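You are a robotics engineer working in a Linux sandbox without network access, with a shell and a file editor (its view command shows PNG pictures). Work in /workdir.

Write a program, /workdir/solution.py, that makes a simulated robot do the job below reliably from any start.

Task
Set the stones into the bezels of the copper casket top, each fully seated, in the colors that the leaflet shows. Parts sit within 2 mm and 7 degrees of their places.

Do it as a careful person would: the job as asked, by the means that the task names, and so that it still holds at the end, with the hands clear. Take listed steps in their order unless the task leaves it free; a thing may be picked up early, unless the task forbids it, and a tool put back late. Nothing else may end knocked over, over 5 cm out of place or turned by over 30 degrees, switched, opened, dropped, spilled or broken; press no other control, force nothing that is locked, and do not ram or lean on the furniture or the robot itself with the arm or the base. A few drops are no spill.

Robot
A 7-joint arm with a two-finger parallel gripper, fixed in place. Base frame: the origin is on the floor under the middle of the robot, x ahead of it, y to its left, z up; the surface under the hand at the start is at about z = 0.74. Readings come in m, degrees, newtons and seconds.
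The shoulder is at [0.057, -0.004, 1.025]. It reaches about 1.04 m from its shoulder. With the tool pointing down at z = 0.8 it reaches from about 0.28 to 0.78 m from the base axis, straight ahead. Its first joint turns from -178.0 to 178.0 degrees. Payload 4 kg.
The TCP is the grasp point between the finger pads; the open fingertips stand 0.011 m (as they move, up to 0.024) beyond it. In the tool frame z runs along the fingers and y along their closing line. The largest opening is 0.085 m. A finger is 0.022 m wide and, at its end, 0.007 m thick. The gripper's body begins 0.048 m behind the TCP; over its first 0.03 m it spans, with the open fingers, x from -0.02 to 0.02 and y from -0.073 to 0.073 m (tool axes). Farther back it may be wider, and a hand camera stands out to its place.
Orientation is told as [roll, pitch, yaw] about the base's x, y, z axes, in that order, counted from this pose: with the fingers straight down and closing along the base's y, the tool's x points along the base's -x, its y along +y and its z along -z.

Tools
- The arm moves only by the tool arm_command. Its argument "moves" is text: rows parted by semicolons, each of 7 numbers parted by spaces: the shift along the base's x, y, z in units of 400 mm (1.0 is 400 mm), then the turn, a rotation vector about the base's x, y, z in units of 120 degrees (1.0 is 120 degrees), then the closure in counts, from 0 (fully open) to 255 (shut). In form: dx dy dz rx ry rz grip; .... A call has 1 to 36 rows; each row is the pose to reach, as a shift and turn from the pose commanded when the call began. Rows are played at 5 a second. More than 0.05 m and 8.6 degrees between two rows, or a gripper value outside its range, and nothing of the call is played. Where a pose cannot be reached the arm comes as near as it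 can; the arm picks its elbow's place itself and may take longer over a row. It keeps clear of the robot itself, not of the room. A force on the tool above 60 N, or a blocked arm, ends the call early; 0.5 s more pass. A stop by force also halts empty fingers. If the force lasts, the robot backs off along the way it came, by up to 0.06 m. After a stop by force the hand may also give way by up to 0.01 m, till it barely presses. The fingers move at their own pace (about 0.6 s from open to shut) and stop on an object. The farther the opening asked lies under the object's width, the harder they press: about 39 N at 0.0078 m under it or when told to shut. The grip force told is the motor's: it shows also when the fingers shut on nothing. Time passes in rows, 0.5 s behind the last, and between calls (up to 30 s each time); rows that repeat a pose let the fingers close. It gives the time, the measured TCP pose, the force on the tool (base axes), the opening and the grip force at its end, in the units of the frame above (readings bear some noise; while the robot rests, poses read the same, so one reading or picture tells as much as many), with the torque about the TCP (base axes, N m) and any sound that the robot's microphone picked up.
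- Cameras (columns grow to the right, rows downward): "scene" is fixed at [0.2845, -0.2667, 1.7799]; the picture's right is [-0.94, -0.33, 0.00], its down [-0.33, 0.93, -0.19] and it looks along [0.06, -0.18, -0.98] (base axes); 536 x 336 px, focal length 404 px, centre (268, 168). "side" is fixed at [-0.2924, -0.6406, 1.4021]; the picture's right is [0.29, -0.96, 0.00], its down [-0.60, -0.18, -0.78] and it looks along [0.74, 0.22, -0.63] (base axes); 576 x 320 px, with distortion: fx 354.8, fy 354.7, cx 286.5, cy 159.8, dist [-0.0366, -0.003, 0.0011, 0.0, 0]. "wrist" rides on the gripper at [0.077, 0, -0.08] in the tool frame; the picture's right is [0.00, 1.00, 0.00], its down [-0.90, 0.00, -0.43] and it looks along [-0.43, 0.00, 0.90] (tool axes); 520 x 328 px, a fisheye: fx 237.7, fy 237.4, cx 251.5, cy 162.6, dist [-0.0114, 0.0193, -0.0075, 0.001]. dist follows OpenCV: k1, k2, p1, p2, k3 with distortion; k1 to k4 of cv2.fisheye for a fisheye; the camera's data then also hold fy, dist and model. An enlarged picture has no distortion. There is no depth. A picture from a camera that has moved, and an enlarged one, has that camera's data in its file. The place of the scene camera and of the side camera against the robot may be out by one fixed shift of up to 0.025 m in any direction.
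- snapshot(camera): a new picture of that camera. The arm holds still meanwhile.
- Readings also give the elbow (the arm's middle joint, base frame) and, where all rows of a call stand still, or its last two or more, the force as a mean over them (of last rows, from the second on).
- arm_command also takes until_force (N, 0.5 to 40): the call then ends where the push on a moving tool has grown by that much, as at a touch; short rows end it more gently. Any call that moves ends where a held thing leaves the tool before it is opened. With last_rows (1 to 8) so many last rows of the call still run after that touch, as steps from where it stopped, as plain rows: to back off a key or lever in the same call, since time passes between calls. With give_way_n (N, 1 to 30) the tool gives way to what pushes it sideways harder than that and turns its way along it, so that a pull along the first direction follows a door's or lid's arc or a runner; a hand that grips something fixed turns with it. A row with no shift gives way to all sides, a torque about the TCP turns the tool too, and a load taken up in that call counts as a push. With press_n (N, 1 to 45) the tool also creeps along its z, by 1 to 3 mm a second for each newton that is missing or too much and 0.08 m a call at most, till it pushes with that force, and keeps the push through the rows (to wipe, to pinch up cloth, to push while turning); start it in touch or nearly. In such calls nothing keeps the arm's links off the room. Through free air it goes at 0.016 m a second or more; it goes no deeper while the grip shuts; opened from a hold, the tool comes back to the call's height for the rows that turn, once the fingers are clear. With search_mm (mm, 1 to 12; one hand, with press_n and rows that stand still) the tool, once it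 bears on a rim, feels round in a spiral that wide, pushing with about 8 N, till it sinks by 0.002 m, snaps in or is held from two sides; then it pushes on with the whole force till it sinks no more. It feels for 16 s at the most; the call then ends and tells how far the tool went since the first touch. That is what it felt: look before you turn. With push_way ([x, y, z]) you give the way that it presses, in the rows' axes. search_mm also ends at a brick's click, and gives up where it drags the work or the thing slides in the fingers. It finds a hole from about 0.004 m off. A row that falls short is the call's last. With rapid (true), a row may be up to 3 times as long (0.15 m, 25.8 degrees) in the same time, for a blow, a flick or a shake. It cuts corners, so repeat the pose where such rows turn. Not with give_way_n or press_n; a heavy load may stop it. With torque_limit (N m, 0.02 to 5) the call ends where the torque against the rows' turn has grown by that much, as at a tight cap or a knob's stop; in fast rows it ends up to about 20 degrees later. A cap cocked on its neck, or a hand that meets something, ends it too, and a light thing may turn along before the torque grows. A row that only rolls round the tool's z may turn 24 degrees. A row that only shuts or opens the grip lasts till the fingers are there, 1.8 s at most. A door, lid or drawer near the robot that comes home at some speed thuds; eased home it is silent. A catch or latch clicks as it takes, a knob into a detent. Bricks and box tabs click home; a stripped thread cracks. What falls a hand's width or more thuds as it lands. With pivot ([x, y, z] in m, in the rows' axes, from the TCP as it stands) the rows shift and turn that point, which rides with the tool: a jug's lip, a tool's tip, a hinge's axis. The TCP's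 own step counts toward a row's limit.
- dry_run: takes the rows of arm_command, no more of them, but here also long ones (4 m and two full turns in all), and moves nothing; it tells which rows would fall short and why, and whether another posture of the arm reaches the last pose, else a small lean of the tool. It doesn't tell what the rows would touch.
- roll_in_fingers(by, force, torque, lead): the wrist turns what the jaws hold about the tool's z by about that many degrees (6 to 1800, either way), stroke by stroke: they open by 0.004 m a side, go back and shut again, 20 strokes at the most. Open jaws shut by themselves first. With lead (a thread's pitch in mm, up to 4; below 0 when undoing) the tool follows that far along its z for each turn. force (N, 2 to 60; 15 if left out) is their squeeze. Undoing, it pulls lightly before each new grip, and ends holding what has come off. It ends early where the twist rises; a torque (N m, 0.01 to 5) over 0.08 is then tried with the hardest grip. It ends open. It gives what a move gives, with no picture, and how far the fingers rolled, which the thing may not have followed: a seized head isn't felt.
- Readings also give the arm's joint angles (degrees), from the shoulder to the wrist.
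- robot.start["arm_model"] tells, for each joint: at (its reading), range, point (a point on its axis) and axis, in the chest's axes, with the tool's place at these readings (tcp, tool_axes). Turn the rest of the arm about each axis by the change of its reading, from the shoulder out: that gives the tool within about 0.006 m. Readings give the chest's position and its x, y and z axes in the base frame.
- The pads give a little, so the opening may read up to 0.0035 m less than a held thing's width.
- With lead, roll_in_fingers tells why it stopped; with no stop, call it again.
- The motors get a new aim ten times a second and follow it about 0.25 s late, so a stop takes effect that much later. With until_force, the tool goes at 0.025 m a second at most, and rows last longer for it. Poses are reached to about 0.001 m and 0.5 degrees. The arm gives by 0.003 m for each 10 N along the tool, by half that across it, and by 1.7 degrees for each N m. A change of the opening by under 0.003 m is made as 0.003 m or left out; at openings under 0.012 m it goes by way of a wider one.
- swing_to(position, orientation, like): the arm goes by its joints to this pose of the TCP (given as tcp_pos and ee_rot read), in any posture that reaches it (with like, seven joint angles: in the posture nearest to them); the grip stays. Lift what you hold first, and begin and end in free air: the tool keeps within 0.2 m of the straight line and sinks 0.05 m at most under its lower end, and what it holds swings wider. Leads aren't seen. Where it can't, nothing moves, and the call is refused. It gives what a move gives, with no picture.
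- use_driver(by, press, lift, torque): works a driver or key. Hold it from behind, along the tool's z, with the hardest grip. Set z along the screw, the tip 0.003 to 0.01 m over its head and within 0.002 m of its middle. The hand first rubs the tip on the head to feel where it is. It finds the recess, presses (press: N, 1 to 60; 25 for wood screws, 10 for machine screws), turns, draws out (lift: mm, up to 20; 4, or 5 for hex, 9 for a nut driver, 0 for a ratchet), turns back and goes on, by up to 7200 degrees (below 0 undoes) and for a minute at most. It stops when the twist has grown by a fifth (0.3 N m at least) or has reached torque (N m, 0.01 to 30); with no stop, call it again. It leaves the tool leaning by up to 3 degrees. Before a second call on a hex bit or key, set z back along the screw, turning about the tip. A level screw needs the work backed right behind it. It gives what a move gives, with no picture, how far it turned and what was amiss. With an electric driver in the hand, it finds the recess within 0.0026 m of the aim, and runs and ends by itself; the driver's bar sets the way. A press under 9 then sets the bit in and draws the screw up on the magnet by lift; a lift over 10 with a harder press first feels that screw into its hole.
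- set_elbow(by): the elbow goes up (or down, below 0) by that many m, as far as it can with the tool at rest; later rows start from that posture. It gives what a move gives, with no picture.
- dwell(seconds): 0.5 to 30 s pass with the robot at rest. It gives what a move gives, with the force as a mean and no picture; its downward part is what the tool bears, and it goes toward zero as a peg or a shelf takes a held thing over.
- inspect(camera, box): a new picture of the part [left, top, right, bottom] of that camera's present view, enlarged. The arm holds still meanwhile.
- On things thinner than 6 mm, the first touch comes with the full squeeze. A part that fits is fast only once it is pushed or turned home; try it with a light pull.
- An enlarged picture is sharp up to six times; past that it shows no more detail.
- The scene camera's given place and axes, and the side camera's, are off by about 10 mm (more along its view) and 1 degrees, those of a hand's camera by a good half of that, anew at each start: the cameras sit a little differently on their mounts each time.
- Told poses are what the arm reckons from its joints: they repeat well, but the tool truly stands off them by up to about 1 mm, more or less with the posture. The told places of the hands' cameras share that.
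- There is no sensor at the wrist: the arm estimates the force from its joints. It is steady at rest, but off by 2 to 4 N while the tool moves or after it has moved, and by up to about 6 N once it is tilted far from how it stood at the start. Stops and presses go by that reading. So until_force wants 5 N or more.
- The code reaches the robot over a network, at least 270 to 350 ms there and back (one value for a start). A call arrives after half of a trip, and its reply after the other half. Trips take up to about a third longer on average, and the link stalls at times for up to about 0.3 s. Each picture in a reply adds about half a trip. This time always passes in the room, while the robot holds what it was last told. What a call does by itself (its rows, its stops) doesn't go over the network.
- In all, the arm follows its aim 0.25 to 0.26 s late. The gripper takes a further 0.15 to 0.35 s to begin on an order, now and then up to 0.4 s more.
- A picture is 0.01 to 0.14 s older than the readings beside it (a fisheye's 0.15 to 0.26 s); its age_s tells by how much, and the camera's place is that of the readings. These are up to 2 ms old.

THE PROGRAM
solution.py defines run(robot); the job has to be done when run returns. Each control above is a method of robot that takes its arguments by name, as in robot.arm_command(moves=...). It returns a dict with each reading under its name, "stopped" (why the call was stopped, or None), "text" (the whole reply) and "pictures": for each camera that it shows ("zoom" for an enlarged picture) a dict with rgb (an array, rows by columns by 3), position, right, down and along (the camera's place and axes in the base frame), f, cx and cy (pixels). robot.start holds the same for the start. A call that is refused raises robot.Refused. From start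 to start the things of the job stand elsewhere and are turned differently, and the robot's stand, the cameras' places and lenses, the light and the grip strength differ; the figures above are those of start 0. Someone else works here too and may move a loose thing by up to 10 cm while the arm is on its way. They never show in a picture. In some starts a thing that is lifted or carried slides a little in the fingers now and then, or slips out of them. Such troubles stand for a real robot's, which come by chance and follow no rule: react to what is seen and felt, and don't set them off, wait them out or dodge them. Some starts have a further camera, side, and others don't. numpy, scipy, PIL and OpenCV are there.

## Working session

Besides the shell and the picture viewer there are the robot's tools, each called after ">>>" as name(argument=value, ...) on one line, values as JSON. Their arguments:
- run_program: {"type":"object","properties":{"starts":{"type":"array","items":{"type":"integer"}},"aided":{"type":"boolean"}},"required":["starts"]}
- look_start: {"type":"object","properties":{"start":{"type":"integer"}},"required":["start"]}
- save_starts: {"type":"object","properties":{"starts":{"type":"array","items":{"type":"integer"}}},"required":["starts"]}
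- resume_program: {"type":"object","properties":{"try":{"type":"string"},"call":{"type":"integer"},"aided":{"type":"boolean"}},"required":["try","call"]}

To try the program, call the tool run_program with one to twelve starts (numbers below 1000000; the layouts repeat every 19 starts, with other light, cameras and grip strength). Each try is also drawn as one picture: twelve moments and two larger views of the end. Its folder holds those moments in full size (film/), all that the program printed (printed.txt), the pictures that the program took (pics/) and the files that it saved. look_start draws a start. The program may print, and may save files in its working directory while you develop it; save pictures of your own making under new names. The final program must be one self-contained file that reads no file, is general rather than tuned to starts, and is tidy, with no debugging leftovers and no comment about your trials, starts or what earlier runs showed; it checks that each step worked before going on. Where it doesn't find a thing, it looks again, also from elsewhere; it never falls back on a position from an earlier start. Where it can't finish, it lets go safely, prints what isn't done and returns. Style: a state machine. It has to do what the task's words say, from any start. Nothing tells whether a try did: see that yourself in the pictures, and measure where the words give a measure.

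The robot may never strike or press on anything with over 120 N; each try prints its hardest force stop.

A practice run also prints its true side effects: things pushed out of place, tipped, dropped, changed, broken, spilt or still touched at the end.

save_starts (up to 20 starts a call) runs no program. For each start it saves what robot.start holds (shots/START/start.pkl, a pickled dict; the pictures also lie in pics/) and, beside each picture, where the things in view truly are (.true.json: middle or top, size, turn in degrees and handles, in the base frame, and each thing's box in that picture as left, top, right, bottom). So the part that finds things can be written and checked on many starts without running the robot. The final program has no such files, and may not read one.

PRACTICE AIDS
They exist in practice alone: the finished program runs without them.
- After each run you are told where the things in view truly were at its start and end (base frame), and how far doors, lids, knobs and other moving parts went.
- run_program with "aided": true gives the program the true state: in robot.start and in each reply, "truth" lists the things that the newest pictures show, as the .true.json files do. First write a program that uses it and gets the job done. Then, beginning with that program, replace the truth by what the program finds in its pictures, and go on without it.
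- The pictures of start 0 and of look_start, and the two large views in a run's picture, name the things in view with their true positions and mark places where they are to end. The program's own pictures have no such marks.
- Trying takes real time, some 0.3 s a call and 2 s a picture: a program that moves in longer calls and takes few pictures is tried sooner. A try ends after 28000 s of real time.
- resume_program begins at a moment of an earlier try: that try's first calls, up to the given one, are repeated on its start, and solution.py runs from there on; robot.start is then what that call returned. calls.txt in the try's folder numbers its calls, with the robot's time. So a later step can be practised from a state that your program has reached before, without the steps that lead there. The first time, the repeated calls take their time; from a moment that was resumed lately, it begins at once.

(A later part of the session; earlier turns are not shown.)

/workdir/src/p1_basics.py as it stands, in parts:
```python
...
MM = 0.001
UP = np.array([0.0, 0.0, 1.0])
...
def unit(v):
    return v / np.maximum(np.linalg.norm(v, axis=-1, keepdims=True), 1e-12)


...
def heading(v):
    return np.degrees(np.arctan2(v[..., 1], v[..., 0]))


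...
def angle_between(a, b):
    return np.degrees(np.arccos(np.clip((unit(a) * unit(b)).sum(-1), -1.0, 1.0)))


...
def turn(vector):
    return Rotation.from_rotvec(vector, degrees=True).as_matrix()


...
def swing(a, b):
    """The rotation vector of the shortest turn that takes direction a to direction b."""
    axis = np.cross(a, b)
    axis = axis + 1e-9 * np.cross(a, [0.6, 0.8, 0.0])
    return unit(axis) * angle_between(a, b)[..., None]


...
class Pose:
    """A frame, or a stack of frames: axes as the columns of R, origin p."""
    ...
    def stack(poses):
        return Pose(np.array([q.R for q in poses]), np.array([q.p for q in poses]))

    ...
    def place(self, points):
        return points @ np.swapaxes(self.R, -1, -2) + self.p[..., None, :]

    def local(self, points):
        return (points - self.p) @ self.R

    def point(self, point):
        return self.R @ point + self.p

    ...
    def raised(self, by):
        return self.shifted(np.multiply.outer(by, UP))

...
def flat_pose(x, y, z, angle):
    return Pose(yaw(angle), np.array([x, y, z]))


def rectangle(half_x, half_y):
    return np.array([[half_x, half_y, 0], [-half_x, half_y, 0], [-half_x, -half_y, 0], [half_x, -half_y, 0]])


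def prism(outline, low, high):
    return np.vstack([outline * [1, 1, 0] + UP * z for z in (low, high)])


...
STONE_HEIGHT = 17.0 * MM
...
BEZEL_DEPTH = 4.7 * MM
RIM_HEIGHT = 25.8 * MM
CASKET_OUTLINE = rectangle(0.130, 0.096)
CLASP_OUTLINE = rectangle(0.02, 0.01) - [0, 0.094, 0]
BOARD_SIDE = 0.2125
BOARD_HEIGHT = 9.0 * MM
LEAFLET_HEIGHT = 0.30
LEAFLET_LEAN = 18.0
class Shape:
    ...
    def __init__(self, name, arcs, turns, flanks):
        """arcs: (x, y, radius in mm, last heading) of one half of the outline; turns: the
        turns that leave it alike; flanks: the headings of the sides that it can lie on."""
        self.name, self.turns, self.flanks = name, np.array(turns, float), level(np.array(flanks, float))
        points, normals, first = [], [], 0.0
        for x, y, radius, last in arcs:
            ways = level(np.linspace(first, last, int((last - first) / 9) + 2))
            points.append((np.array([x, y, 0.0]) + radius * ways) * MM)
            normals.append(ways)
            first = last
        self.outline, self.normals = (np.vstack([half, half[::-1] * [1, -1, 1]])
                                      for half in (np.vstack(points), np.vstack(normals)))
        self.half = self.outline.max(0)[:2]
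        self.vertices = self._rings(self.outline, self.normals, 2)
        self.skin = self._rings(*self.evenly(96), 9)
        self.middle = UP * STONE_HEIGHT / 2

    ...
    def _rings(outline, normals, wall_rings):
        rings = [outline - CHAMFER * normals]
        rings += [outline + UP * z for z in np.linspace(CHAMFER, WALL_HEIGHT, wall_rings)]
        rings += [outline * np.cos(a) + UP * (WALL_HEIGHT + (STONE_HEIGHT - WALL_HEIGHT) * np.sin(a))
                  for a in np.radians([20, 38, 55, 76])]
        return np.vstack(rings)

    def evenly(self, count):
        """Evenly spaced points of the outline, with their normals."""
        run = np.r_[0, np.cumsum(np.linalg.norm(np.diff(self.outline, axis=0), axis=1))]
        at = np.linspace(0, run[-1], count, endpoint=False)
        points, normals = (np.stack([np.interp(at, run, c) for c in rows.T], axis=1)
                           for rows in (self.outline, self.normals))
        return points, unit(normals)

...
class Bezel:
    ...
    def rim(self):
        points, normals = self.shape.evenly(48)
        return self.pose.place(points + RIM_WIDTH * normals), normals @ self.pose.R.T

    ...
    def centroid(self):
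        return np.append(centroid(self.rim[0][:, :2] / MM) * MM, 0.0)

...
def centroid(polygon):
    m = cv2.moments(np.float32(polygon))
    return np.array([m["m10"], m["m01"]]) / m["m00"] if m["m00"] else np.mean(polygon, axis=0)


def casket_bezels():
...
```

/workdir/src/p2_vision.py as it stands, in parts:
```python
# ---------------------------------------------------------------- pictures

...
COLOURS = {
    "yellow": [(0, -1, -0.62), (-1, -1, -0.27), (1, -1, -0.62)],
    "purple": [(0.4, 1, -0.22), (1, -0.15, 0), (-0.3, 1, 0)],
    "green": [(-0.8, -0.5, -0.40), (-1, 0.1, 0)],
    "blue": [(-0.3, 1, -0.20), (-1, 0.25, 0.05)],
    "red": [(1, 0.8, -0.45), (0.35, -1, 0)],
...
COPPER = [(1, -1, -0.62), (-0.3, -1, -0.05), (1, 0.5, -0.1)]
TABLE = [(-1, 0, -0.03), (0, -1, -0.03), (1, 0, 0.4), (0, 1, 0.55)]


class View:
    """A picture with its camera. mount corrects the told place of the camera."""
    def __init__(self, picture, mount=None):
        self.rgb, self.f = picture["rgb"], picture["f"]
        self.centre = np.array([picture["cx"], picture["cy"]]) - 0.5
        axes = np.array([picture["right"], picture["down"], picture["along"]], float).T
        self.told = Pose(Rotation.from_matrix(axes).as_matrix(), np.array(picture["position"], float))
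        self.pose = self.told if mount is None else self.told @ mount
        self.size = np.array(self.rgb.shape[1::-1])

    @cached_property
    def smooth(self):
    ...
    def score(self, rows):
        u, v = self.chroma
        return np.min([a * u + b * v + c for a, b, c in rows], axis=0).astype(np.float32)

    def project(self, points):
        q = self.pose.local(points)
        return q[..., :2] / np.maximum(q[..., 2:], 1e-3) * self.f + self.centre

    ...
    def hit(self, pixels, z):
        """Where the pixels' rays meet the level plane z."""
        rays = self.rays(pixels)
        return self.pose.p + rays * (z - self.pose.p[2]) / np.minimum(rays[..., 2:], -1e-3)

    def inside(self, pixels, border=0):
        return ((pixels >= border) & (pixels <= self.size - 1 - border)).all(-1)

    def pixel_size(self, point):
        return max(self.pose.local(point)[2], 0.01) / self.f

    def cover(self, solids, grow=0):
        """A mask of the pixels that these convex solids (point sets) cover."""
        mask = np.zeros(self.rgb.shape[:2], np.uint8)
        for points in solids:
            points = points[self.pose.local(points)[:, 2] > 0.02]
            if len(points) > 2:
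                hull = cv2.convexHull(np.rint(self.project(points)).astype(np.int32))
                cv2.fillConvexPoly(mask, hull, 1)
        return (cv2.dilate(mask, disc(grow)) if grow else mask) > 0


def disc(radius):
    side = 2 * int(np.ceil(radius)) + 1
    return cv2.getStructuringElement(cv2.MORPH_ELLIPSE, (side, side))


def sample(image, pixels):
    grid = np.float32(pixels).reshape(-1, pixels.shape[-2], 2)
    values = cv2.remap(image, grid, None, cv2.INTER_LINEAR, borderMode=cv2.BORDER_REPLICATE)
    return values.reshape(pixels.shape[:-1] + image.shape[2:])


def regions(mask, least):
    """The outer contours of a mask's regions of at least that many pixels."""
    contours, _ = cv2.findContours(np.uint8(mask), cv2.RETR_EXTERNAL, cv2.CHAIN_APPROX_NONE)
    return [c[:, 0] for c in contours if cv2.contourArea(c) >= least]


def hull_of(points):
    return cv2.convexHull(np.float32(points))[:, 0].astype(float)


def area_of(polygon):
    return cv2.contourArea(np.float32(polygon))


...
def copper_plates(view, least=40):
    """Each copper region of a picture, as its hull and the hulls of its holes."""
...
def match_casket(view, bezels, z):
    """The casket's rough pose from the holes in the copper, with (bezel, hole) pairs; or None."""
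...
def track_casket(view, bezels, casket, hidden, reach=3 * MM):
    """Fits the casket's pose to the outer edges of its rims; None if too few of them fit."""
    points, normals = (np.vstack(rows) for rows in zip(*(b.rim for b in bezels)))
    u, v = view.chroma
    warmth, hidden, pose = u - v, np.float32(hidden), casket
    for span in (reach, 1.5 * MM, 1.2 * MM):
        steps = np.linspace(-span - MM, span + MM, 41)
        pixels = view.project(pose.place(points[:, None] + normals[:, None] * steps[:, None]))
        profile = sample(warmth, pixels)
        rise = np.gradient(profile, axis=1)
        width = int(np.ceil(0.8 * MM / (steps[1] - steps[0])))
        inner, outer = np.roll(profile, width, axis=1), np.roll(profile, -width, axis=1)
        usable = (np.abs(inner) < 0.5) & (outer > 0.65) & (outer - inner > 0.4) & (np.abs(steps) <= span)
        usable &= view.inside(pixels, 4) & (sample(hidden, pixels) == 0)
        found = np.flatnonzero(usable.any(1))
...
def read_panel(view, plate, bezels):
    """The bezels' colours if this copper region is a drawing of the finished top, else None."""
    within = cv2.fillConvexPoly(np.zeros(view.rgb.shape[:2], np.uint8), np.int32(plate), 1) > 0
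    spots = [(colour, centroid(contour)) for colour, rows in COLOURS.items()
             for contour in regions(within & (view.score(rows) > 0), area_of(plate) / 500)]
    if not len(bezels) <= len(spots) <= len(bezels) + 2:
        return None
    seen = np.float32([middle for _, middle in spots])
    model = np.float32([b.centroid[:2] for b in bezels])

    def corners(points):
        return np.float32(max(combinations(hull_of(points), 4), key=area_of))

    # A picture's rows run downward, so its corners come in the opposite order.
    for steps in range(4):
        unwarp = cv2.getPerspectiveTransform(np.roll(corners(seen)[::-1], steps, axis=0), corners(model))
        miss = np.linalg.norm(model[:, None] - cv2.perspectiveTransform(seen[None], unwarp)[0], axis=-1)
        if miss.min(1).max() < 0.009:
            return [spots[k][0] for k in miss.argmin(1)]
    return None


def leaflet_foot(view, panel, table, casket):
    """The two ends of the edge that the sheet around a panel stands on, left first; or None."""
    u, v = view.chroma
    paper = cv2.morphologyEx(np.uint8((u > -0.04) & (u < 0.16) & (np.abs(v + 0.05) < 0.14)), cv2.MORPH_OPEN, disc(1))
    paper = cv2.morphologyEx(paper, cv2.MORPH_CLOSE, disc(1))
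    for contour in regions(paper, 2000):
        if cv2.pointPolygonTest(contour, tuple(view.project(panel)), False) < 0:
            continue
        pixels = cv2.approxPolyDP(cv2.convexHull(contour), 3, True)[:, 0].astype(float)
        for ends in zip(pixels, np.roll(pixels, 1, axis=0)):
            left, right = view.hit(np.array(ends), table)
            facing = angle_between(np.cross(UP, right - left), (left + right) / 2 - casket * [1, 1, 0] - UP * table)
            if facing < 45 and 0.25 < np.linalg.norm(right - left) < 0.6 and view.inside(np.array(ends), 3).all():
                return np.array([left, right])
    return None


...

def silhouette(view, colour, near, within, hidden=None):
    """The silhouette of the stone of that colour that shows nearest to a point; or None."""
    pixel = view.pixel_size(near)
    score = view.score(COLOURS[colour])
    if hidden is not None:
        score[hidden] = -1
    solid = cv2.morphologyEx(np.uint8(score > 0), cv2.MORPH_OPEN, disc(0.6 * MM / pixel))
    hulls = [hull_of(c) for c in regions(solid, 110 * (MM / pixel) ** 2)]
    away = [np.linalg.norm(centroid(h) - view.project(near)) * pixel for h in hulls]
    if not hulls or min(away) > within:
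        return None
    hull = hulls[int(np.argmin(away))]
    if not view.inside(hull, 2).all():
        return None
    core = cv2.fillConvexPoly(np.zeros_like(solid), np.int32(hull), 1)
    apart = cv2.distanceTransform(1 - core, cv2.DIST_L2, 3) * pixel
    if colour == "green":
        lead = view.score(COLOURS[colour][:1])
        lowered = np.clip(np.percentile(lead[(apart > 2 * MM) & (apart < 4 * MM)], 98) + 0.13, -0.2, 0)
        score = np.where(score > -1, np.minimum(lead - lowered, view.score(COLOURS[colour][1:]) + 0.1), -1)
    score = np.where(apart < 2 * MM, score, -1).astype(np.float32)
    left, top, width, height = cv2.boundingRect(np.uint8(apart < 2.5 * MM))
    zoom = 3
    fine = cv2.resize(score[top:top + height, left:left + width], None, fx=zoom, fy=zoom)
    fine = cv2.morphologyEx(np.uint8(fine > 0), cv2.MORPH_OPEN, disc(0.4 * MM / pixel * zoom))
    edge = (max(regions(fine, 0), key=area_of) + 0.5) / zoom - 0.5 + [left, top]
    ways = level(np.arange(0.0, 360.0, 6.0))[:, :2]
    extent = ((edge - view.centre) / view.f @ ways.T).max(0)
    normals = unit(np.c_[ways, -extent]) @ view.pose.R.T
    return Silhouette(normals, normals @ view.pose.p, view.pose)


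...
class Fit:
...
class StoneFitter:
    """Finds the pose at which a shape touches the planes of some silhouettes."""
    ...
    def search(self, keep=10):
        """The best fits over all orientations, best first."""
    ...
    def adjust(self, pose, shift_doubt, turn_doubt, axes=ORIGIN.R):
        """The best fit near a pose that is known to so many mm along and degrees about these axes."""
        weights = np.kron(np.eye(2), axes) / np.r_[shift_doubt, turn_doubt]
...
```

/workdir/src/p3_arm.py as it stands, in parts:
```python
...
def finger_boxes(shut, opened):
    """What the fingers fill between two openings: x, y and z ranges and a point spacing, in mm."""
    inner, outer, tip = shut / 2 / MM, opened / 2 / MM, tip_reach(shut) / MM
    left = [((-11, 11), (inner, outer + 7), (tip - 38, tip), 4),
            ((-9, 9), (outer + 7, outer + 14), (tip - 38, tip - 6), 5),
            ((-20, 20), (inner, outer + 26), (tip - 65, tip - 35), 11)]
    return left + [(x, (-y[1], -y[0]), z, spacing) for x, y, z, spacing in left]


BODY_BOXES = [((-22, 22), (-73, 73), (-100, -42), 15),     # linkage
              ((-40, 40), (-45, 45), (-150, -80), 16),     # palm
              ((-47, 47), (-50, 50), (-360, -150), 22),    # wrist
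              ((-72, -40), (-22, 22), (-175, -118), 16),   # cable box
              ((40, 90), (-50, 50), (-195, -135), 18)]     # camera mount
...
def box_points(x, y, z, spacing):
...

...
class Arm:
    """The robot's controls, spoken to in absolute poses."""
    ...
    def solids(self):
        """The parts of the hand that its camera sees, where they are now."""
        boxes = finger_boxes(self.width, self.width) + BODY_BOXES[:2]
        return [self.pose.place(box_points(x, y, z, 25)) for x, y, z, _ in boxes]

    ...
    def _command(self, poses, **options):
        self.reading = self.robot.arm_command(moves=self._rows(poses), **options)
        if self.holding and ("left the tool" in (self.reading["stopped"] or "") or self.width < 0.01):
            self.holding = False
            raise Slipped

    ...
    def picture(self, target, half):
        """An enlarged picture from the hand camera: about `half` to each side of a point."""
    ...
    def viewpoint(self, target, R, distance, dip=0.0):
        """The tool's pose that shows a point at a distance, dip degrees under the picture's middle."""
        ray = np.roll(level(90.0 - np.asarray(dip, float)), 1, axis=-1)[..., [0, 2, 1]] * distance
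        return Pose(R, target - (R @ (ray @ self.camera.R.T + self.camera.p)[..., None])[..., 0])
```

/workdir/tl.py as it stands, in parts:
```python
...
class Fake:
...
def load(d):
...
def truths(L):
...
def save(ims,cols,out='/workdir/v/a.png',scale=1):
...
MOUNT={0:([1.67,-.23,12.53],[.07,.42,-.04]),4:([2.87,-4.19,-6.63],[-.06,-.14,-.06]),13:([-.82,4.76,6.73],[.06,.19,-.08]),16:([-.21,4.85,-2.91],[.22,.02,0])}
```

```bash
cd /workdir && sed -i 's/, 1, axis=-1)\[..., \[0, 2, 1\]\] \* distance/, 1, axis=-1) * distance/' src/p3_arm.py && python3 - <<'E'
s=open('/workdir/src/p2_vision.py').read()
s=s.replace('''        self.size = np.array(self.rgb.shape[1::-1])
''','''        self.size = np.array(self.rgb.shape[1::-1])
        self.hand = np.zeros(self.rgb.shape[:2], bool)
''')
s=s.replace('''TABLE = [(-1, 0, -0.03), (0, -1, -0.03), (1, 0, 0.4), (0, 1, 0.55)]
''','''TABLE = [(-1, 0, -0.03), (0, -1, -0.02), (1, 0, 0.4), (0, 1, 0.55)]
BOARD = [(1, 0, 0.0), (-1, 0, 0.42), (0, -1, -0.07), (0, 1, 0.8)]
PAPER = [(1, 0, 0.05), (-1, 0, 0.16), (0, 1, 0.19), (0, -1, 0.09)]
''')
s=s.replace('''    u, v = view.chroma
    paper = cv2.morphologyEx(np.uint8((u > -0.04) & (u < 0.16) & (np.abs(v + 0.05) < 0.14)), cv2.MORPH_OPEN, disc(1))
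    paper = cv2.morphologyEx(paper, cv2.MORPH_CLOSE, disc(1))
    for contour in regions(paper, 2000):''','''    for contour in regions(opened((view.score(PAPER) > 0) & ~view.hand, 1), 2000):''')
s=s.replace('''def sample(image, pixels):''','''def opened(mask, radius):
    return cv2.morphologyEx(np.uint8(mask), cv2.MORPH_OPEN, disc(radius))


def widened(mask, radius):
    return cv2.dilate(np.uint8(mask), disc(radius)) > 0


def sample(image, pixels):''')
s=s.replace("return (cv2.dilate(mask, disc(grow)) if grow else mask) > 0","return widened(mask, grow)")
s=s.replace("solid = cv2.morphologyEx(np.uint8(score > 0), cv2.MORPH_OPEN, disc(0.6 * MM / pixel))","solid = opened(score > 0, 0.6 * MM / pixel)")
s=s.replace("fine = cv2.morphologyEx(np.uint8(fine > 0), cv2.MORPH_OPEN, disc(0.4 * MM / pixel * zoom))","fine = opened(fine > 0, 0.4 * MM / pixel * zoom)")
s=s.replace("def silhouette(view, colour, near, within, hidden=None):","def silhouette(view, colour, near, within):")
s=s.replace('''    if hidden is not None:
        score[hidden] = -1
''','')
s=s.replace("score = np.where(score > -1, np.minimum(lead - lowered, view.score(COLOURS[colour][1:]) + 0.1), -1)","score = np.minimum(lead - lowered, view.score(COLOURS[colour][1:]) + 0.1)")
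open('/workdir/src/p2_vision.py','w').write(s)
s=open('/workdir/src/p1_basics.py').read()
s=s.replace('''        self.skin = self._rings(*self.evenly(96), 9)
''','''        self.skin = np.vstack([self._rings(*self.evenly(96), 9)] + [k * self.evenly(96)[0] for k in (0.3, 0.6)])
''')
open('/workdir/src/p1_basics.py','w').write(s)
E
cat > src/p4_scene.py <<'E'

# ---------------------------------------------------------------- the work place

class Relief:
    """A height map around a point."""
    CELL, CELLS = 1.25 * MM, 1000

    def __init__(self, middle, heights):
        self.middle = middle
        self.corner = middle[:2] - self.CELL * (self.CELLS - 1) / 2
        self.heights = np.broadcast_to(np.float32(heights), (self.CELLS, self.CELLS)).copy()

    def points(self, z):
        x, y = np.meshgrid(*(self.corner[:, None] + self.CELL * np.arange(self.CELLS)))
        return np.dstack([x, y, np.full_like(x, z)])

    def add(self, outline, z):
        """Stands a prism of height z on a convex outline."""
        cells = np.rint((outline[:, :2] - self.corner) / self.CELL * 16).astype(np.int32)
        mask = cv2.fillConvexPoly(np.zeros(self.heights.shape, np.uint8), cv2.convexHull(cells), 1, shift=4)
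        np.maximum(self.heights, z, out=self.heights, where=mask > 0)

    def grown(self, by):
        """The same with everything wider, or (below 0) narrower."""
        return Relief(self.middle, (cv2.dilate if by > 0 else cv2.erode)(self.heights, disc(abs(by) / self.CELL)))

    def under(self, points):
        cells = np.clip((points[..., :2] - self.corner) / self.CELL + 0.5, 0, self.CELLS - 1).astype(np.intp)
        return self.heights[cells[..., 1], cells[..., 0]]

    def gap(self, points):
        """How far a set of points (or each of a stack of sets) stays above everything."""
        return (points[..., 2] - self.under(points)).min(-1)


@dataclass(eq=False)
class Thing:
    """A loose stone. One that the leaflet has no use for has no colour."""
    colour: str
    centre: np.ndarray
    outline: np.ndarray
    doubt: float


class Scene:
    """What is known of the table and of all that is on it."""
    LOOSE_HEIGHT = 24 * MM

    def __init__(self):
        self.casket, self.leaflet, self.bezels = None, None, casket_bezels()
        self.boards, self.things = [], []
        self.spots, self.spot_room = np.zeros((0, 3)), np.zeros(0)

    @property
    def table(self):
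        return self.casket.p[2] - RIM_HEIGHT

    def seat(self, bezel):
        return self.casket @ bezel.seat

    def on_casket(self, point):
        return (np.abs(self.casket.local(point)[:2]) < CASKET_OUTLINE[0, :2]).all()

    def set_stones(self):
        return [self.seat(b).place(b.shape.vertices) for b in self.bezels if b.filled]

    def behind_leaflet(self, distance):
        """The leaflet's foot line, a little lengthened and moved back by a distance."""
        along = unit(self.leaflet[1] - self.leaflet[0])
        return self.leaflet + np.outer([-0.012, 0.012], along) + distance * np.cross(UP, along)

    def leaflet_solid(self):
        top = self.behind_leaflet(LEAFLET_HEIGHT * np.tan(np.radians(LEAFLET_LEAN))) + UP * LEAFLET_HEIGHT
        corners = np.vstack([self.behind_leaflet(0.0), self.behind_leaflet(0.16), top])
        return np.linspace(corners[:, None], corners[None], 8).reshape(-1, 3)

    def ground(self):
        """What a stone can lie on."""
        relief = Relief(self.casket.p, self.table)
        for board in self.boards:
            relief.add(board, self.table + BOARD_HEIGHT)
        for outline in (CASKET_OUTLINE, CLASP_OUTLINE):
            relief.add(self.casket.place(outline), self.casket.p[2] - BEZEL_DEPTH)
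        return relief

    def obstacles(self, but=None):
        relief = self.ground()
        for thing in self.things:
            if thing is not but:
                relief.add(thing.outline, thing.centre[2] - STONE_HEIGHT / 2 + self.LOOSE_HEIGHT)
        for bezel in self.bezels:
            relief.add(self.casket.place(bezel.rim[0]), self.casket.p[2])
        for stone in self.set_stones():
            relief.add(stone, stone[:, 2].max())
        if self.leaflet is not None:
            for height in np.linspace(0.02, LEAFLET_HEIGHT + 0.02, 16):
                front = (height - 0.035) * np.tan(np.radians(LEAFLET_LEAN))
                relief.add(np.vstack([self.behind_leaflet(front), self.behind_leaflet(0.17)]), self.table + height)
        return relief

    def unseen(self, view):
        """The pixels in which the table is hidden by the hand or the leaflet."""
        return view.hand | view.cover([] if self.leaflet is None else [self.leaflet_solid()], 2)

    def map_table(self, views):
        """Finds the boards and the bare spots of the table, each place from the view most nearly above it."""
        grid = Relief(self.casket.p, 0.0)
        points = grid.points(self.table + BOARD_HEIGHT)
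        slant, kinds = np.full(points.shape[:2], np.inf), np.zeros(points.shape[:2] + (2,), np.float32)
        body = prism(self.casket.place(CASKET_OUTLINE * 1.04), self.table, self.casket.p[2])
        for view in views:
            pixels = view.project(points)
            away = np.linalg.norm((points - view.pose.p)[..., :2], axis=-1)
            better = (away < slant) & view.inside(pixels, 1) & (sample(np.float32(self.unseen(view)), pixels) == 0)
            board = np.where(view.cover([body]), -1, view.score(BOARD)).astype(np.float32)
            slant[better], kinds[better] = away[better], sample(np.dstack([view.score(TABLE), board]), pixels)[better]
        self.boards = []
        for contour in regions(opened(kinds[..., 1] > 0, 4 * MM / grid.CELL), 0.5 * (BOARD_SIDE / grid.CELL) ** 2):
            middle, sides, angle = cv2.minAreaRect(contour)
            sides = np.array(sides) * grid.CELL
            if sides.max() < 1.4 * BOARD_SIDE:
                sides[np.abs(sides - BOARD_SIDE) < 0.012] = BOARD_SIDE
                pose = flat_pose(*(grid.corner + np.array(middle) * grid.CELL), 0.0, angle)
                self.boards.append(pose.place(rectangle(*sides / 2)))
        bare = ~(opened(kinds[..., 0] <= 0, 3 * MM / grid.CELL) > 0)
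        room = cv2.distanceTransform(np.uint8(bare), cv2.DIST_L2, 3)[::28, ::28] * grid.CELL
        self.spots, self.spot_room = points[::28, ::28][room > 0.05], room[room > 0.05]

    def _blobs(self, view, hidden):
        """(colour, contour) of everything in a picture that may be a stone."""
        pixel = view.pixel_size(view.hit(view.centre, self.table))
        masks = {colour: view.score(rows) > 0 for colour, rows in COLOURS.items()}
        u, v = view.chroma
        coarse = np.uint8(np.clip(v[::4, ::4] * 300 + 128, 0, 255))
        around = cv2.medianBlur(coarse, min(2 * int(0.03 / pixel / 4) + 3, 99))
        around = (cv2.resize(np.float32(around), tuple(view.size)) - 128) / 300
        body = prism(self.casket.place(CASKET_OUTLINE * 1.04), self.table, self.casket.p[2])
        masks[""] = ((v > around + 0.03) & (v > -0.2) & (np.abs(u - 0.06) < 0.11) & ~view.cover([body])
                     & ~widened(np.any(list(masks.values()), axis=0), 1.5 * MM / pixel))
        return [(colour, contour) for colour, mask in masks.items()
                for contour in regions(opened(mask & ~hidden, (1.0 if colour else 2.5) * MM / pixel), 20)]

    def observe(self, view, held=()):
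        """Brings the list of loose things up to date with a picture."""
        hidden = self.unseen(view) | view.cover(held, 12)
        edge = widened(hidden | ~np.pad(np.ones(view.size[::-1] - 2, bool), 1), 2)
        ground, blobs = self.ground(), self._blobs(view, hidden)
        set_stones = view.cover(self.set_stones(), 2)

        def gone(thing):
            solid = prism(thing.outline, *(thing.centre[2] + np.array([-9, 12]) * MM))
            if not view.inside(view.project(solid)).all() or (view.cover([solid]) & edge).any():
                return False
            pixel, near = tuple(view.project(thing.centre)), -5 * MM / view.pixel_size(thing.centre)
            return not any(colour == thing.colour and cv2.pointPolygonTest(contour, pixel, True) > near
                           for colour, contour in blobs)

        self.things = [thing for thing in self.things if not gone(thing)]
        for colour, contour in blobs:
            if not edge[contour[:, 1], contour[:, 0]].any() and set_stones[contour[:, 1], contour[:, 0]].mean() < 0.7:
                self._note(view, ground, colour, hull_of(contour))

    def _note(self, view, ground, colour, hull):
        z = self.table + BOARD_HEIGHT + STONE_HEIGHT / 2
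        for _ in range(2):
            z = float(ground.under(view.hit(centroid(hull), z))) + STONE_HEIGHT / 2
        centre, outline = view.hit(centroid(hull), z), view.hit(hull, z)
        slant, area = angle_between(view.pose.p - centre, UP), area_of(outline[:, :2] / MM)
        if slant > 55 or not (120 if colour else 90) < area < 2200 or np.linalg.norm(centre - self.casket.p) > 0.62:
            return
        pixel = view.pixel_size(centre)
        outline = outline + unit(outline - centre) * (0.7 * pixel + (0 if colour else 2.5 * MM))
        seen = Thing(colour, centre, outline, 6 * MM * np.tan(np.radians(slant)) + 1.5 * pixel)
        known = [thing for thing in self.things if thing.colour == colour and cv2.pointPolygonTest(
            np.float32(outline[:, :2] / MM), tuple(thing.centre[:2] / MM), True) > -4]
        if not known:
            self.things.append(seen)
        elif len(known) == 1:
            moved = np.linalg.norm(known[0].centre - centre) > 2 * MM + seen.doubt
            if moved or seen.doubt < known[0].doubt:
                vars(known[0]).update(vars(seen))

    def resting_fit(self, thing, shape, silhouettes):
        """The pose of a stone that best agrees with its silhouettes and with lying on something.
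        Also gives the lead of that pose over the best one with another side up."""
        low, high = self.ground().grown(-2.5 * MM), self.obstacles(but=thing).grown(2.5 * MM)
        fitter, fits = StoneFitter(shape, silhouettes), []
        for fit in fitter.search():
            points = fit.pose.place(shape.skin)
            sunk, afloat = low.gap(points), high.gap(points)
            drop = min(sunk, 0) + max(afloat, 0)
            if sunk - afloat < 0.5 * MM:
                fit = self._laid_down(fitter, fit.pose.raised(-drop))
            fits.append(Fit(fit.pose, fit.cost + min(abs(drop) / (3 * MM), 3) ** 2))
        best = min(fits, key=lambda fit: fit.cost)
        rivals = [fit.cost for fit in fits if angle_between(fit.pose.R[:, 2], best.pose.R[:, 2]) > 25]
        return best, min(rivals, default=np.inf) - best.cost

    @staticmethod
    def _laid_down(fitter, pose):
        """Refits a stone that lies on level ground, at the height of that ground."""
        points, up = pose.place(fitter.shape.vertices), pose.R[:, 2]
        if angle_between(up, UP) > 12:
            return fitter.adjust(pose, (50, 50, 0.3), (20, 20, 50))
        flat = Pose(turn(swing(up, UP)) @ pose.R, np.r_[pose.point(fitter.shape.middle)[:2], points[:, 2].min()])
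        return fitter.adjust(flat, (50, 50, 0.05), (0.05, 0.05, 50))

E
cat > t1.py <<'E'
exec(open('tl.py').read())
ims=[]
for s in (0,4,13,16):
    L=load(f'007_start{s}'); a=Arm(Fake(L[0][2])); a.mount=Pose(turn(MOUNT[s][1]),np.array(MOUNT[s][0])*MM); V=[]
    for r in L:
        if r[0]=='arm_command': a.reading=r[2]
        if r[0]=='inspect': v=View(r[2]['pictures']['zoom'],a.mount); v.hand=v.cover(a.solids(),2); V.append(v)
    T=truths(L); sc=Scene(); m=match_casket(V[0],sc.bezels,0.765); sc.casket=m[0]; print(s,sc.casket.p,heading(sc.casket.R[:,0]),len(m[1]))
    for k in (0,1,3,5):
        v=V[k]
        for pl,holes in copper_plates(v,8):
            c=read_panel(v,pl,sc.bezels)
            if c:
                f=leaflet_foot(v,v.hit(centroid(pl),0.8),sc.table,sc.casket.p); print('  ',k,''.join(x[0] for x in c),None if f is None else (f[:,:2].ravel(),np.linalg.norm(f[0]-f[1])))
                if f is not None and sc.leaflet is None: sc.leaflet=f
    t=time.time(); sc.map_table(V[:5]); t1=time.time()
    for v in V[:5]: sc.observe(v)
    print('  time',t1-t,time.time()-t1,len(sc.spots),[(b.mean(0)[:2],heading(b[0]-b[1]).round(1),np.linalg.norm(b[0]-b[1]).round(3),np.linalg.norm(b[2]-b[1]).round(3)) for b in sc.boards],[(t['centre'],t['yaw']) for t in T if 'board' in t['name']])
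    def rep():
        o=[]
        for th in sc.things:
            t=min(T,key=lambda t:np.linalg.norm(t['centre']-th.centre)); o.append('%s:%.1f'%(th.colour[:1] or '-',np.linalg.norm(t['centre']-th.centre)*1000))
        print('  ',len(o),' '.join(o))
    rep()
    for v in V[8:]: sc.observe(v)
    rep()
    R=sc.obstacles(); im=np.uint8(np.clip((R.heights-0.735)*6000,0,255)); im=np.dstack([im]*3)
    for p in sc.spots: cv2.circle(im,np.int32((p[:2]-R.corner)/R.CELL),3,(0,255,0),-1)
    ims.append(cv2.resize(im[::-1],(520,520),interpolation=cv2.INTER_AREA))
    for v in (V[0],V[5]):
        im=v.rgb.copy(); im[sc.unseen(v)]//=2; ims.append(im)
save(ims,6,scale=0.62)
E
python3 t1.py
```

```text
0 [ 0.392 -0.377  0.765] -128.7577589990333 14
   0 ypppppggggbbrr (array([ 0.654, -0.5  ,  0.342, -0.789]), np.float64(0.4246472443165362))
   0 ypppppggggbbrr None
   1 ypppppggggbbrr None
   5 ypppppggggpbrr (array([ 0.655, -0.505,  0.346, -0.792]), np.float64(0.4215558405943273))
  time 0.6652278900146484 0.09381747245788574 216 [(array([ 0.639, -0.242]), np.float64(46.0), np.float64(0.212), np.float64(0.212)), (array([ 0.253, -0.62 ]), np.float64(45.0), np.float64(0.212), np.float64(0.212))] [([0.637, -0.241, 0.744], -134.0)]
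   18 y:84.5 y:4.5 p:1.3 g:0.8 g:0.9 g:1.5 b:1.6 r:1.8 r:3.0 -:2.1 -:47.0 p:7.6 p:8.6 g:0.9 -:316.2 p:1.9 p:1.9 b:1.9
   20 y:86.1 y:4.5 p:1.3 g:0.8 g:0.9 g:1.5 b:1.6 r:1.8 r:3.0 -:2.1 -:47.0 p:7.6 p:8.6 g:0.9 -:316.2 p:1.9 p:1.9 b:1.9 -:83.3 -:53.4
4 [ 0.482 -0.399  0.765] -134.42002053438932 13
   0 ypppppggggbbrr None
   1 ypppppggggbbrr None
   5 ypppppggggbbrr (array([ 0.782, -0.426,  0.488, -0.718]), np.float64(0.41424241898142883))
  time 0.6243753433227539 0.10802602767944336 182 [(array([ 0.712, -0.22 ]), np.float64(47.8), np.float64(0.212), np.float64(0.212)), (array([ 0.323, -0.62 ]), np.float64(45.2), np.float64(0.212), np.float64(0.213))] [([0.71, -0.221, 0.744], -133.0)]
   18 y:0.7 p:1.0 p:2.9 g:2.4 g:0.8 b:1.4 b:1.2 r:2.1 r:0.6 -:2.3 -:88.1 g:2.9 p:1.0 p:2.0 g:1.9 p:3.1 -:131.8 -:38.2
   20 y:0.7 p:1.0 p:2.9 g:2.4 g:0.8 b:1.4 b:1.2 r:1.5 r:0.6 -:2.0 -:88.1 g:2.9 p:1.0 p:2.0 g:1.9 p:3.1 -:131.8 -:38.2 -:85.7 -:24.9
13 [ 0.425 -0.422  0.765] -137.27539784445779 14
   0 ypppppggggbbrr (array([ 0.741, -0.364,  0.479, -0.688]), np.float64(0.4162946247125451))
   0 ypppppggggbbrr None
   1 ypppppggggbprr None
   3 ypppppggggbbrr None
   5 ypppppggggbbrr (array([ 0.739, -0.366,  0.482, -0.684]), np.float64(0.40864542459732817))
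  time 0.6065273284912109 0.09666728973388672 169 [(array([ 0.65, -0.25]), np.float64(44.6), np.float64(0.212), np.float64(0.213)), (array([ 0.251, -0.617]), np.float64(42.7), np.float64(0.212), np.float64(0.213))] [([0.649, -0.25, 0.744], -135.0)]
   17 y:87.5 y:0.9 p:2.4 g:0.3 g:0.9 b:2.5 r:0.4 -:1.6 -:82.2 p:3.0 p:2.2 g:1.5 r:2.0 p:3.4 p:1.4 g:1.0 b:1.9
   17 y:0.9 p:2.4 g:0.3 g:0.9 b:2.5 r:0.4 -:1.6 -:82.2 p:3.0 p:2.2 g:1.5 r:2.0 p:3.4 p:1.4 g:1.0 b:1.9 -:40.8
16 [ 0.374 -0.394  0.765] 131.8296366930818 12
   0 ypppppggggbbrr (array([ 0.627, -0.444,  0.336, -0.752]), np.float64(0.4243342033409139))
   1 ypppppggggbbrr None
   1 ypppppggggbbrr None
  time 0.6745901107788086 0.12486004829406738 162 [(array([ 0.639, -0.232]), np.float64(44.3), np.float64(0.212), np.float64(0.212)), (array([ 0.252, -0.62 ]), np.float64(45.0), np.float64(0.212), np.float64(0.212))] [([0.639, -0.23, 0.744], -136.0)]
   18 y:91.7 p:1.3 p:2.5 p:3.7 g:1.1 g:3.1 b:1.5 r:2.0 r:0.5 -:1.5 -:79.1 g:1.4 p:1.9 -:184.9 -:26.3 y:1.0 g:1.3 b:1.1
   18 y:91.4 p:1.3 p:2.5 p:3.7 g:1.1 g:3.1 b:1.5 r:2.0 r:0.9 -:2.3 -:79.1 g:1.4 p:1.9 -:184.9 -:26.3 y:1.0 g:1.3 b:1.1
```

View /workdir/v/a.png

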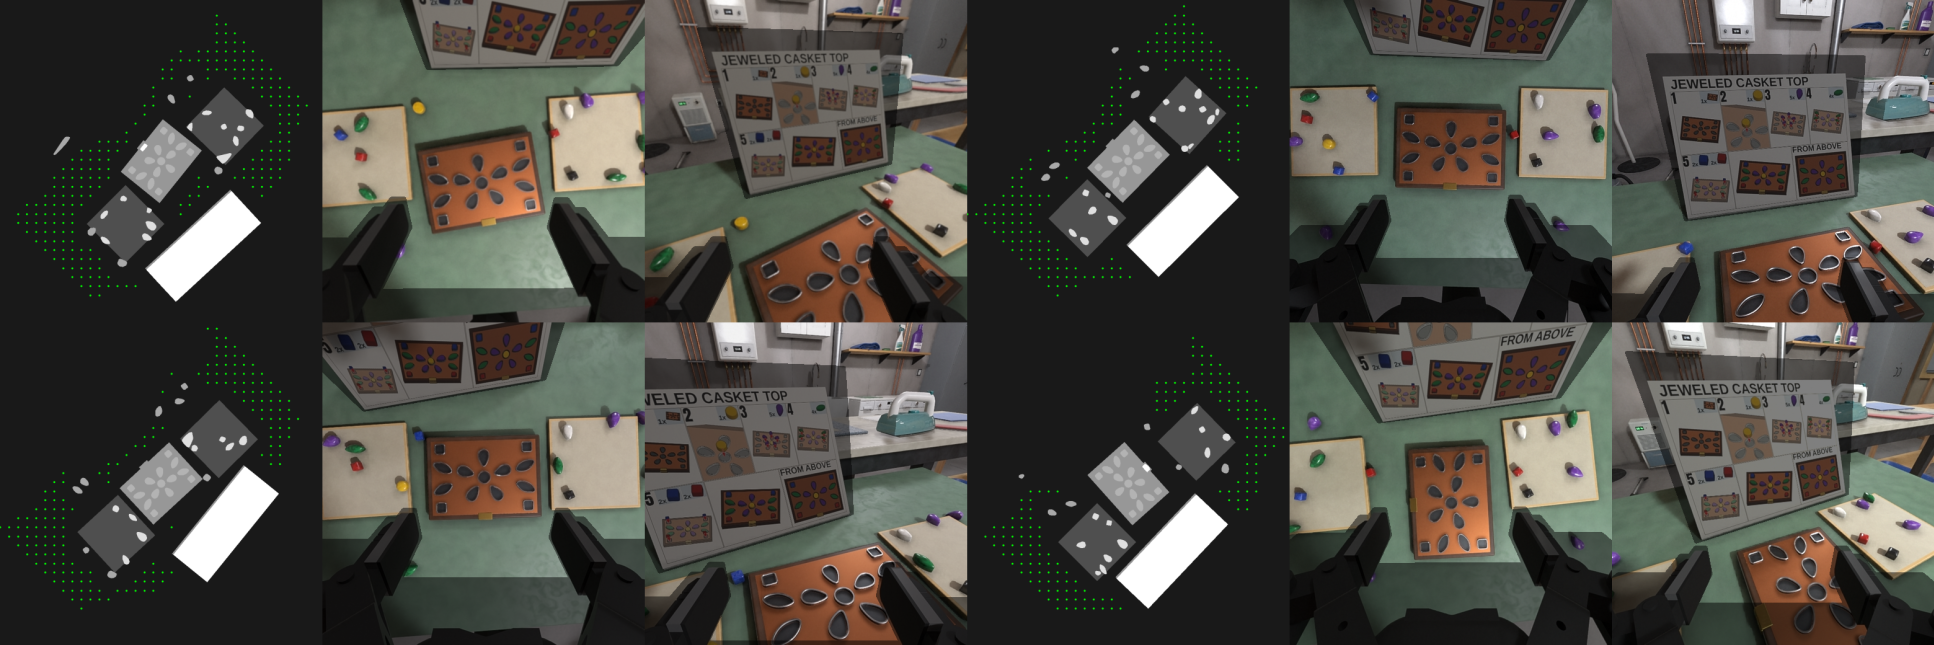

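```bash
cd /workdir && python3 - <<'E'
s=open('/workdir/src/p2_vision.py').read()
s=s.replace('''    spots = [(colour, centroid(contour)) for colour, rows in COLOURS.items()
             for contour in regions(within & (view.score(rows) > 0), area_of(plate) / 500)]
    if not len(bezels) <= len(spots) <= len(bezels) + 2:
        return None
    seen = np.float32([middle for _, middle in spots])
''','''    spots = [(colour, contour) for colour, rows in COLOURS.items()
             for contour in regions(opened(within & (view.score(rows) > 0), 1), area_of(plate) / 500)]
    if not len(bezels) <= len(spots) <= len(bezels) + 4:
        return None
    seen = np.float32([centroid(contour) for _, contour in spots])
    sizes = np.array([area_of(contour) for _, contour in spots])
''')
s=s.replace('''        if miss.min(1).max() < 0.009:
            return [spots[k][0] for k in miss.argmin(1)]''','''        if miss.min(1).max() < 0.009:
            return [spots[k][0] for k in (sizes * (miss < 0.009)).argmax(1)]''')
s=s.replace('''        pixels = cv2.approxPolyDP(cv2.convexHull(contour), 3, True)[:, 0].astype(float)
        for ends in zip(pixels, np.roll(pixels, 1, axis=0)):
            left, right = view.hit(np.array(ends), table)
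            facing = angle_between(np.cross(UP, right - left), (left + right) / 2 - casket * [1, 1, 0] - UP * table)
            if facing < 45 and 0.25 < np.linalg.norm(right - left) < 0.6 and view.inside(np.array(ends), 3).all():
                return np.array([left, right])
''','''        corners = cv2.approxPolyDP(cv2.convexHull(contour), 6, True)[:, 0].astype(float)
        for ends in np.stack([corners, np.roll(corners, 1, axis=0)], axis=1):
            left, right = view.hit(ends, table)
            facing = angle_between(np.cross(UP, right - left), ((left + right) / 2 - casket) * [1, 1, 0])
            if facing < 45 and 0.25 < np.linalg.norm(right - left) < 0.6 and view.inside(ends, 3).all():
                return np.array([left, right])
''')
open('/workdir/src/p2_vision.py','w').write(s)
s=open('/workdir/src/p3_arm.py').read()
s=s.replace('''        """The parts of the hand that its camera sees, where they are now."""
        boxes = finger_boxes(self.width, self.width) + BODY_BOXES[:2]
        return [self.pose.place(box_points(x, y, z, 25)) for x, y, z, _ in boxes]''','''        """The fingers, where they are now."""
        return [self.pose.place(box_points(x, y, z, 25)) for x, y, z, _ in finger_boxes(self.width, self.width)]''')
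s=s.replace("((-20, 20), (inner, outer + 26), (tip - 65, tip - 35), 11)]","((-20, 20), (inner - 6, outer + 28), (tip - 75, tip - 35), 12)]")
open('/workdir/src/p3_arm.py','w').write(s)
s=open('/workdir/src/p4_scene.py').read()
a=s.index("        u, v = view.chroma\n        coarse"); b=s.index("        return [(colour, contour) for colour, mask in masks")
s=s[:a]+'''        masks["yellow"] &= ~view.cover([prism(self.casket.place(CLASP_OUTLINE), self.table, self.casket.p[2])])
        # Black and white stones are less warm than the boards, and less green than the table.
        u, v = view.chroma
        board = (view.score(BOARD) > 0) & (v > -0.3) & self._on_boards(view)
        warmth = np.median(v[board]) if board.sum() > 2000 else -0.13
        masks[""] = ((v > warmth + 0.033) & (np.abs(u - 0.05) < 0.09) & ~view.cover([self.casket_solid()])
                     & ~widened(np.any(list(masks.values()), axis=0), 1.5 * MM / pixel))
'''+s[b:]
s=s.replace("board = (view.score(BOARD) > 0) & (v > -0.3) & self._on_boards(view)","tops = [outline + UP * (self.table + BOARD_HEIGHT) for outline in self.boards]\n        board = view.cover(tops) & (view.score(BOARD) > 0) & ~hidden")
s=s.replace('''        body = prism(self.casket.place(CASKET_OUTLINE * 1.04), self.table, self.casket.p[2])
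        for view in views:''','''        for view in views:''').replace("view.cover([body])","view.cover([self.casket_solid()])")
s=s.replace('''    def set_stones(self):''','''    def casket_solid(self):
        return prism(self.casket.place(CASKET_OUTLINE * 1.04), self.table, self.casket.p[2])

    def set_stones(self):''')
open('/workdir/src/p4_scene.py','w').write(s)
E
cat >> t1.py <<'E'
E
sed -i 's/^    R=sc.obstacles.*/    v=V[5]; pap=max(regions(opened(v.score(PAPER)>0,1),2000),key=lambda c:cv2.pointPolygonTest(c,tuple(v.project(sc.leaflet.mean(0)+UP*.05)),True))\n&/' t1.py
python3 t1.py; python3 - <<'E'
exec(open('/workdir/tl.py').read())
for s,px,foot in ((4,[(1664-1612,77),(1846-1612,75)],[(.782,-.426),(.488,-.718)]),(0,[(715-645,53),(880-645,51)],[(.654,-.5),(.342,-.789)])):
    L=load(f'007_start{s}'); V=[View(r[2]['pictures']['zoom'],Pose(turn(MOUNT[s][1]),np.array(MOUNT[s][0])*MM)) for r in L if r[0]=='inspect']; v=V[5]
    f=np.c_[foot,[.74,.74]]; al=unit(f[1]-f[0]); back=np.cross(UP,al)
    def res(x): return (v.project(f+x[0]*(UP*np.cos(x[1])+back*np.sin(x[1])))-np.array(px)/0.62).ravel()
    r=least_squares(res,[.3,.3]); print(r.x[0],np.degrees(r.x[1]),r.fun)
E
```

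```text
0 [ 0.392 -0.377  0.765] -128.7577589990333 14
   0 ypppppggggbbrr (array([ 0.654, -0.5  ,  0.342, -0.789]), np.float64(0.4246472443165362))
   0 ypppppggggbbrr None
   1 ypppppggggbbrr None
  time 0.7878272533416748 0.15244340896606445 232 [(array([ 0.639, -0.242]), np.float64(46.0), np.float64(0.212), np.float64(0.212)), (array([ 0.253, -0.62 ]), np.float64(45.0), np.float64(0.212), np.float64(0.212))] [([0.637, -0.241, 0.744], -134.0)]
   17 y:4.5 p:1.3 g:0.8 g:0.9 g:1.5 b:1.6 r:1.8 r:3.0 -:1.5 -:47.0 p:7.6 p:8.6 g:0.9 p:1.9 p:1.9 b:1.9 -:194.1
   17 y:4.5 p:1.3 g:0.8 g:0.9 g:1.5 b:1.6 r:1.8 r:3.0 -:1.5 -:47.0 p:7.6 p:8.6 g:0.9 p:1.9 p:1.9 b:1.9 -:194.1
4 [ 0.482 -0.399  0.765] -134.42002053438932 13
   0 ypppppggggbbrr None
   1 ypppppggggbbrr None
   5 ypppppggggbbrr (array([ 0.782, -0.426,  0.488, -0.718]), np.float64(0.41424241898142883))
  time 0.7582592964172363 0.13157296180725098 200 [(array([ 0.712, -0.22 ]), np.float64(47.8), np.float64(0.212), np.float64(0.212)), (array([ 0.323, -0.62 ]), np.float64(45.2), np.float64(0.212), np.float64(0.213))] [([0.71, -0.221, 0.744], -133.0)]
   16 y:0.7 p:1.0 p:2.9 g:2.4 g:0.8 b:1.4 b:1.2 r:2.1 r:0.6 -:2.1 -:87.8 g:2.9 p:1.0 p:2.0 g:1.9 p:3.1
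   16 y:0.7 p:1.0 p:2.9 g:2.4 g:0.8 b:1.4 b:1.2 r:1.5 r:0.6 -:2.2 -:87.8 g:2.9 p:1.0 p:2.0 g:1.9 p:3.1
13 [ 0.425 -0.422  0.765] -137.27539784445779 14
   0 ypppppggggbbrr (array([ 0.741, -0.364,  0.479, -0.688]), np.float64(0.4162946247125451))
   0 ypppppggggbbrr None
   1 ypppppggggbbrr None
   3 ypppppggggbbrr None
   5 ypppppggggbbrr (array([ 0.754, -0.363,  0.482, -0.684]), np.float64(0.42018390989841814))
  time 0.7777211666107178 0.14001154899597168 205 [(array([ 0.65, -0.25]), np.float64(44.6), np.float64(0.212), np.float64(0.213)), (array([ 0.251, -0.617]), np.float64(42.7), np.float64(0.212), np.float64(0.213))] [([0.649, -0.25, 0.744], -135.0)]
   16 y:0.9 p:2.4 g:0.3 g:0.9 b:2.5 r:0.4 -:1.3 -:81.4 p:3.0 p:2.2 g:1.5 r:2.0 p:3.4 p:1.4 g:1.0 b:1.9
   16 y:0.9 p:2.4 g:0.3 g:0.9 b:2.5 r:0.4 -:1.3 -:81.4 p:3.0 p:2.2 g:1.5 r:2.0 p:3.4 p:1.4 g:1.0 b:1.9
16 [ 0.374 -0.394  0.765] 131.8296366930818 12
   0 ypppppggggbbrr (array([ 0.618, -0.451,  0.336, -0.752]), np.float64(0.41228424001470365))
   1 ypppppggggbbrr None
   1 ypppppggggbbrr None
  time 0.7443695068359375 0.14507484436035156 193 [(array([ 0.639, -0.232]), np.float64(44.3), np.float64(0.212), np.float64(0.212)), (array([ 0.252, -0.62 ]), np.float64(45.0), np.float64(0.212), np.float64(0.212))] [([0.639, -0.23, 0.744], -136.0)]
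   16 p:1.3 p:2.5 p:3.7 g:1.1 g:3.1 b:1.5 r:2.0 r:0.5 -:1.9 -:79.0 g:1.4 p:1.9 y:1.0 p:2.7 g:1.3 b:1.1
   16 p:1.3 p:2.5 p:3.7 g:1.1 g:3.1 b:1.5 r:2.0 r:0.9 -:2.4 -:79.0 g:1.4 p:1.9 y:1.0 p:2.7 g:1.3 b:1.1
0.2971046589487233 27.332561152631502 [ 0.441 -0.029  0.177 -0.071]
0.30487794789958556 29.090350643732386 [-3.622  0.024 -0.04   1.26 ]
```

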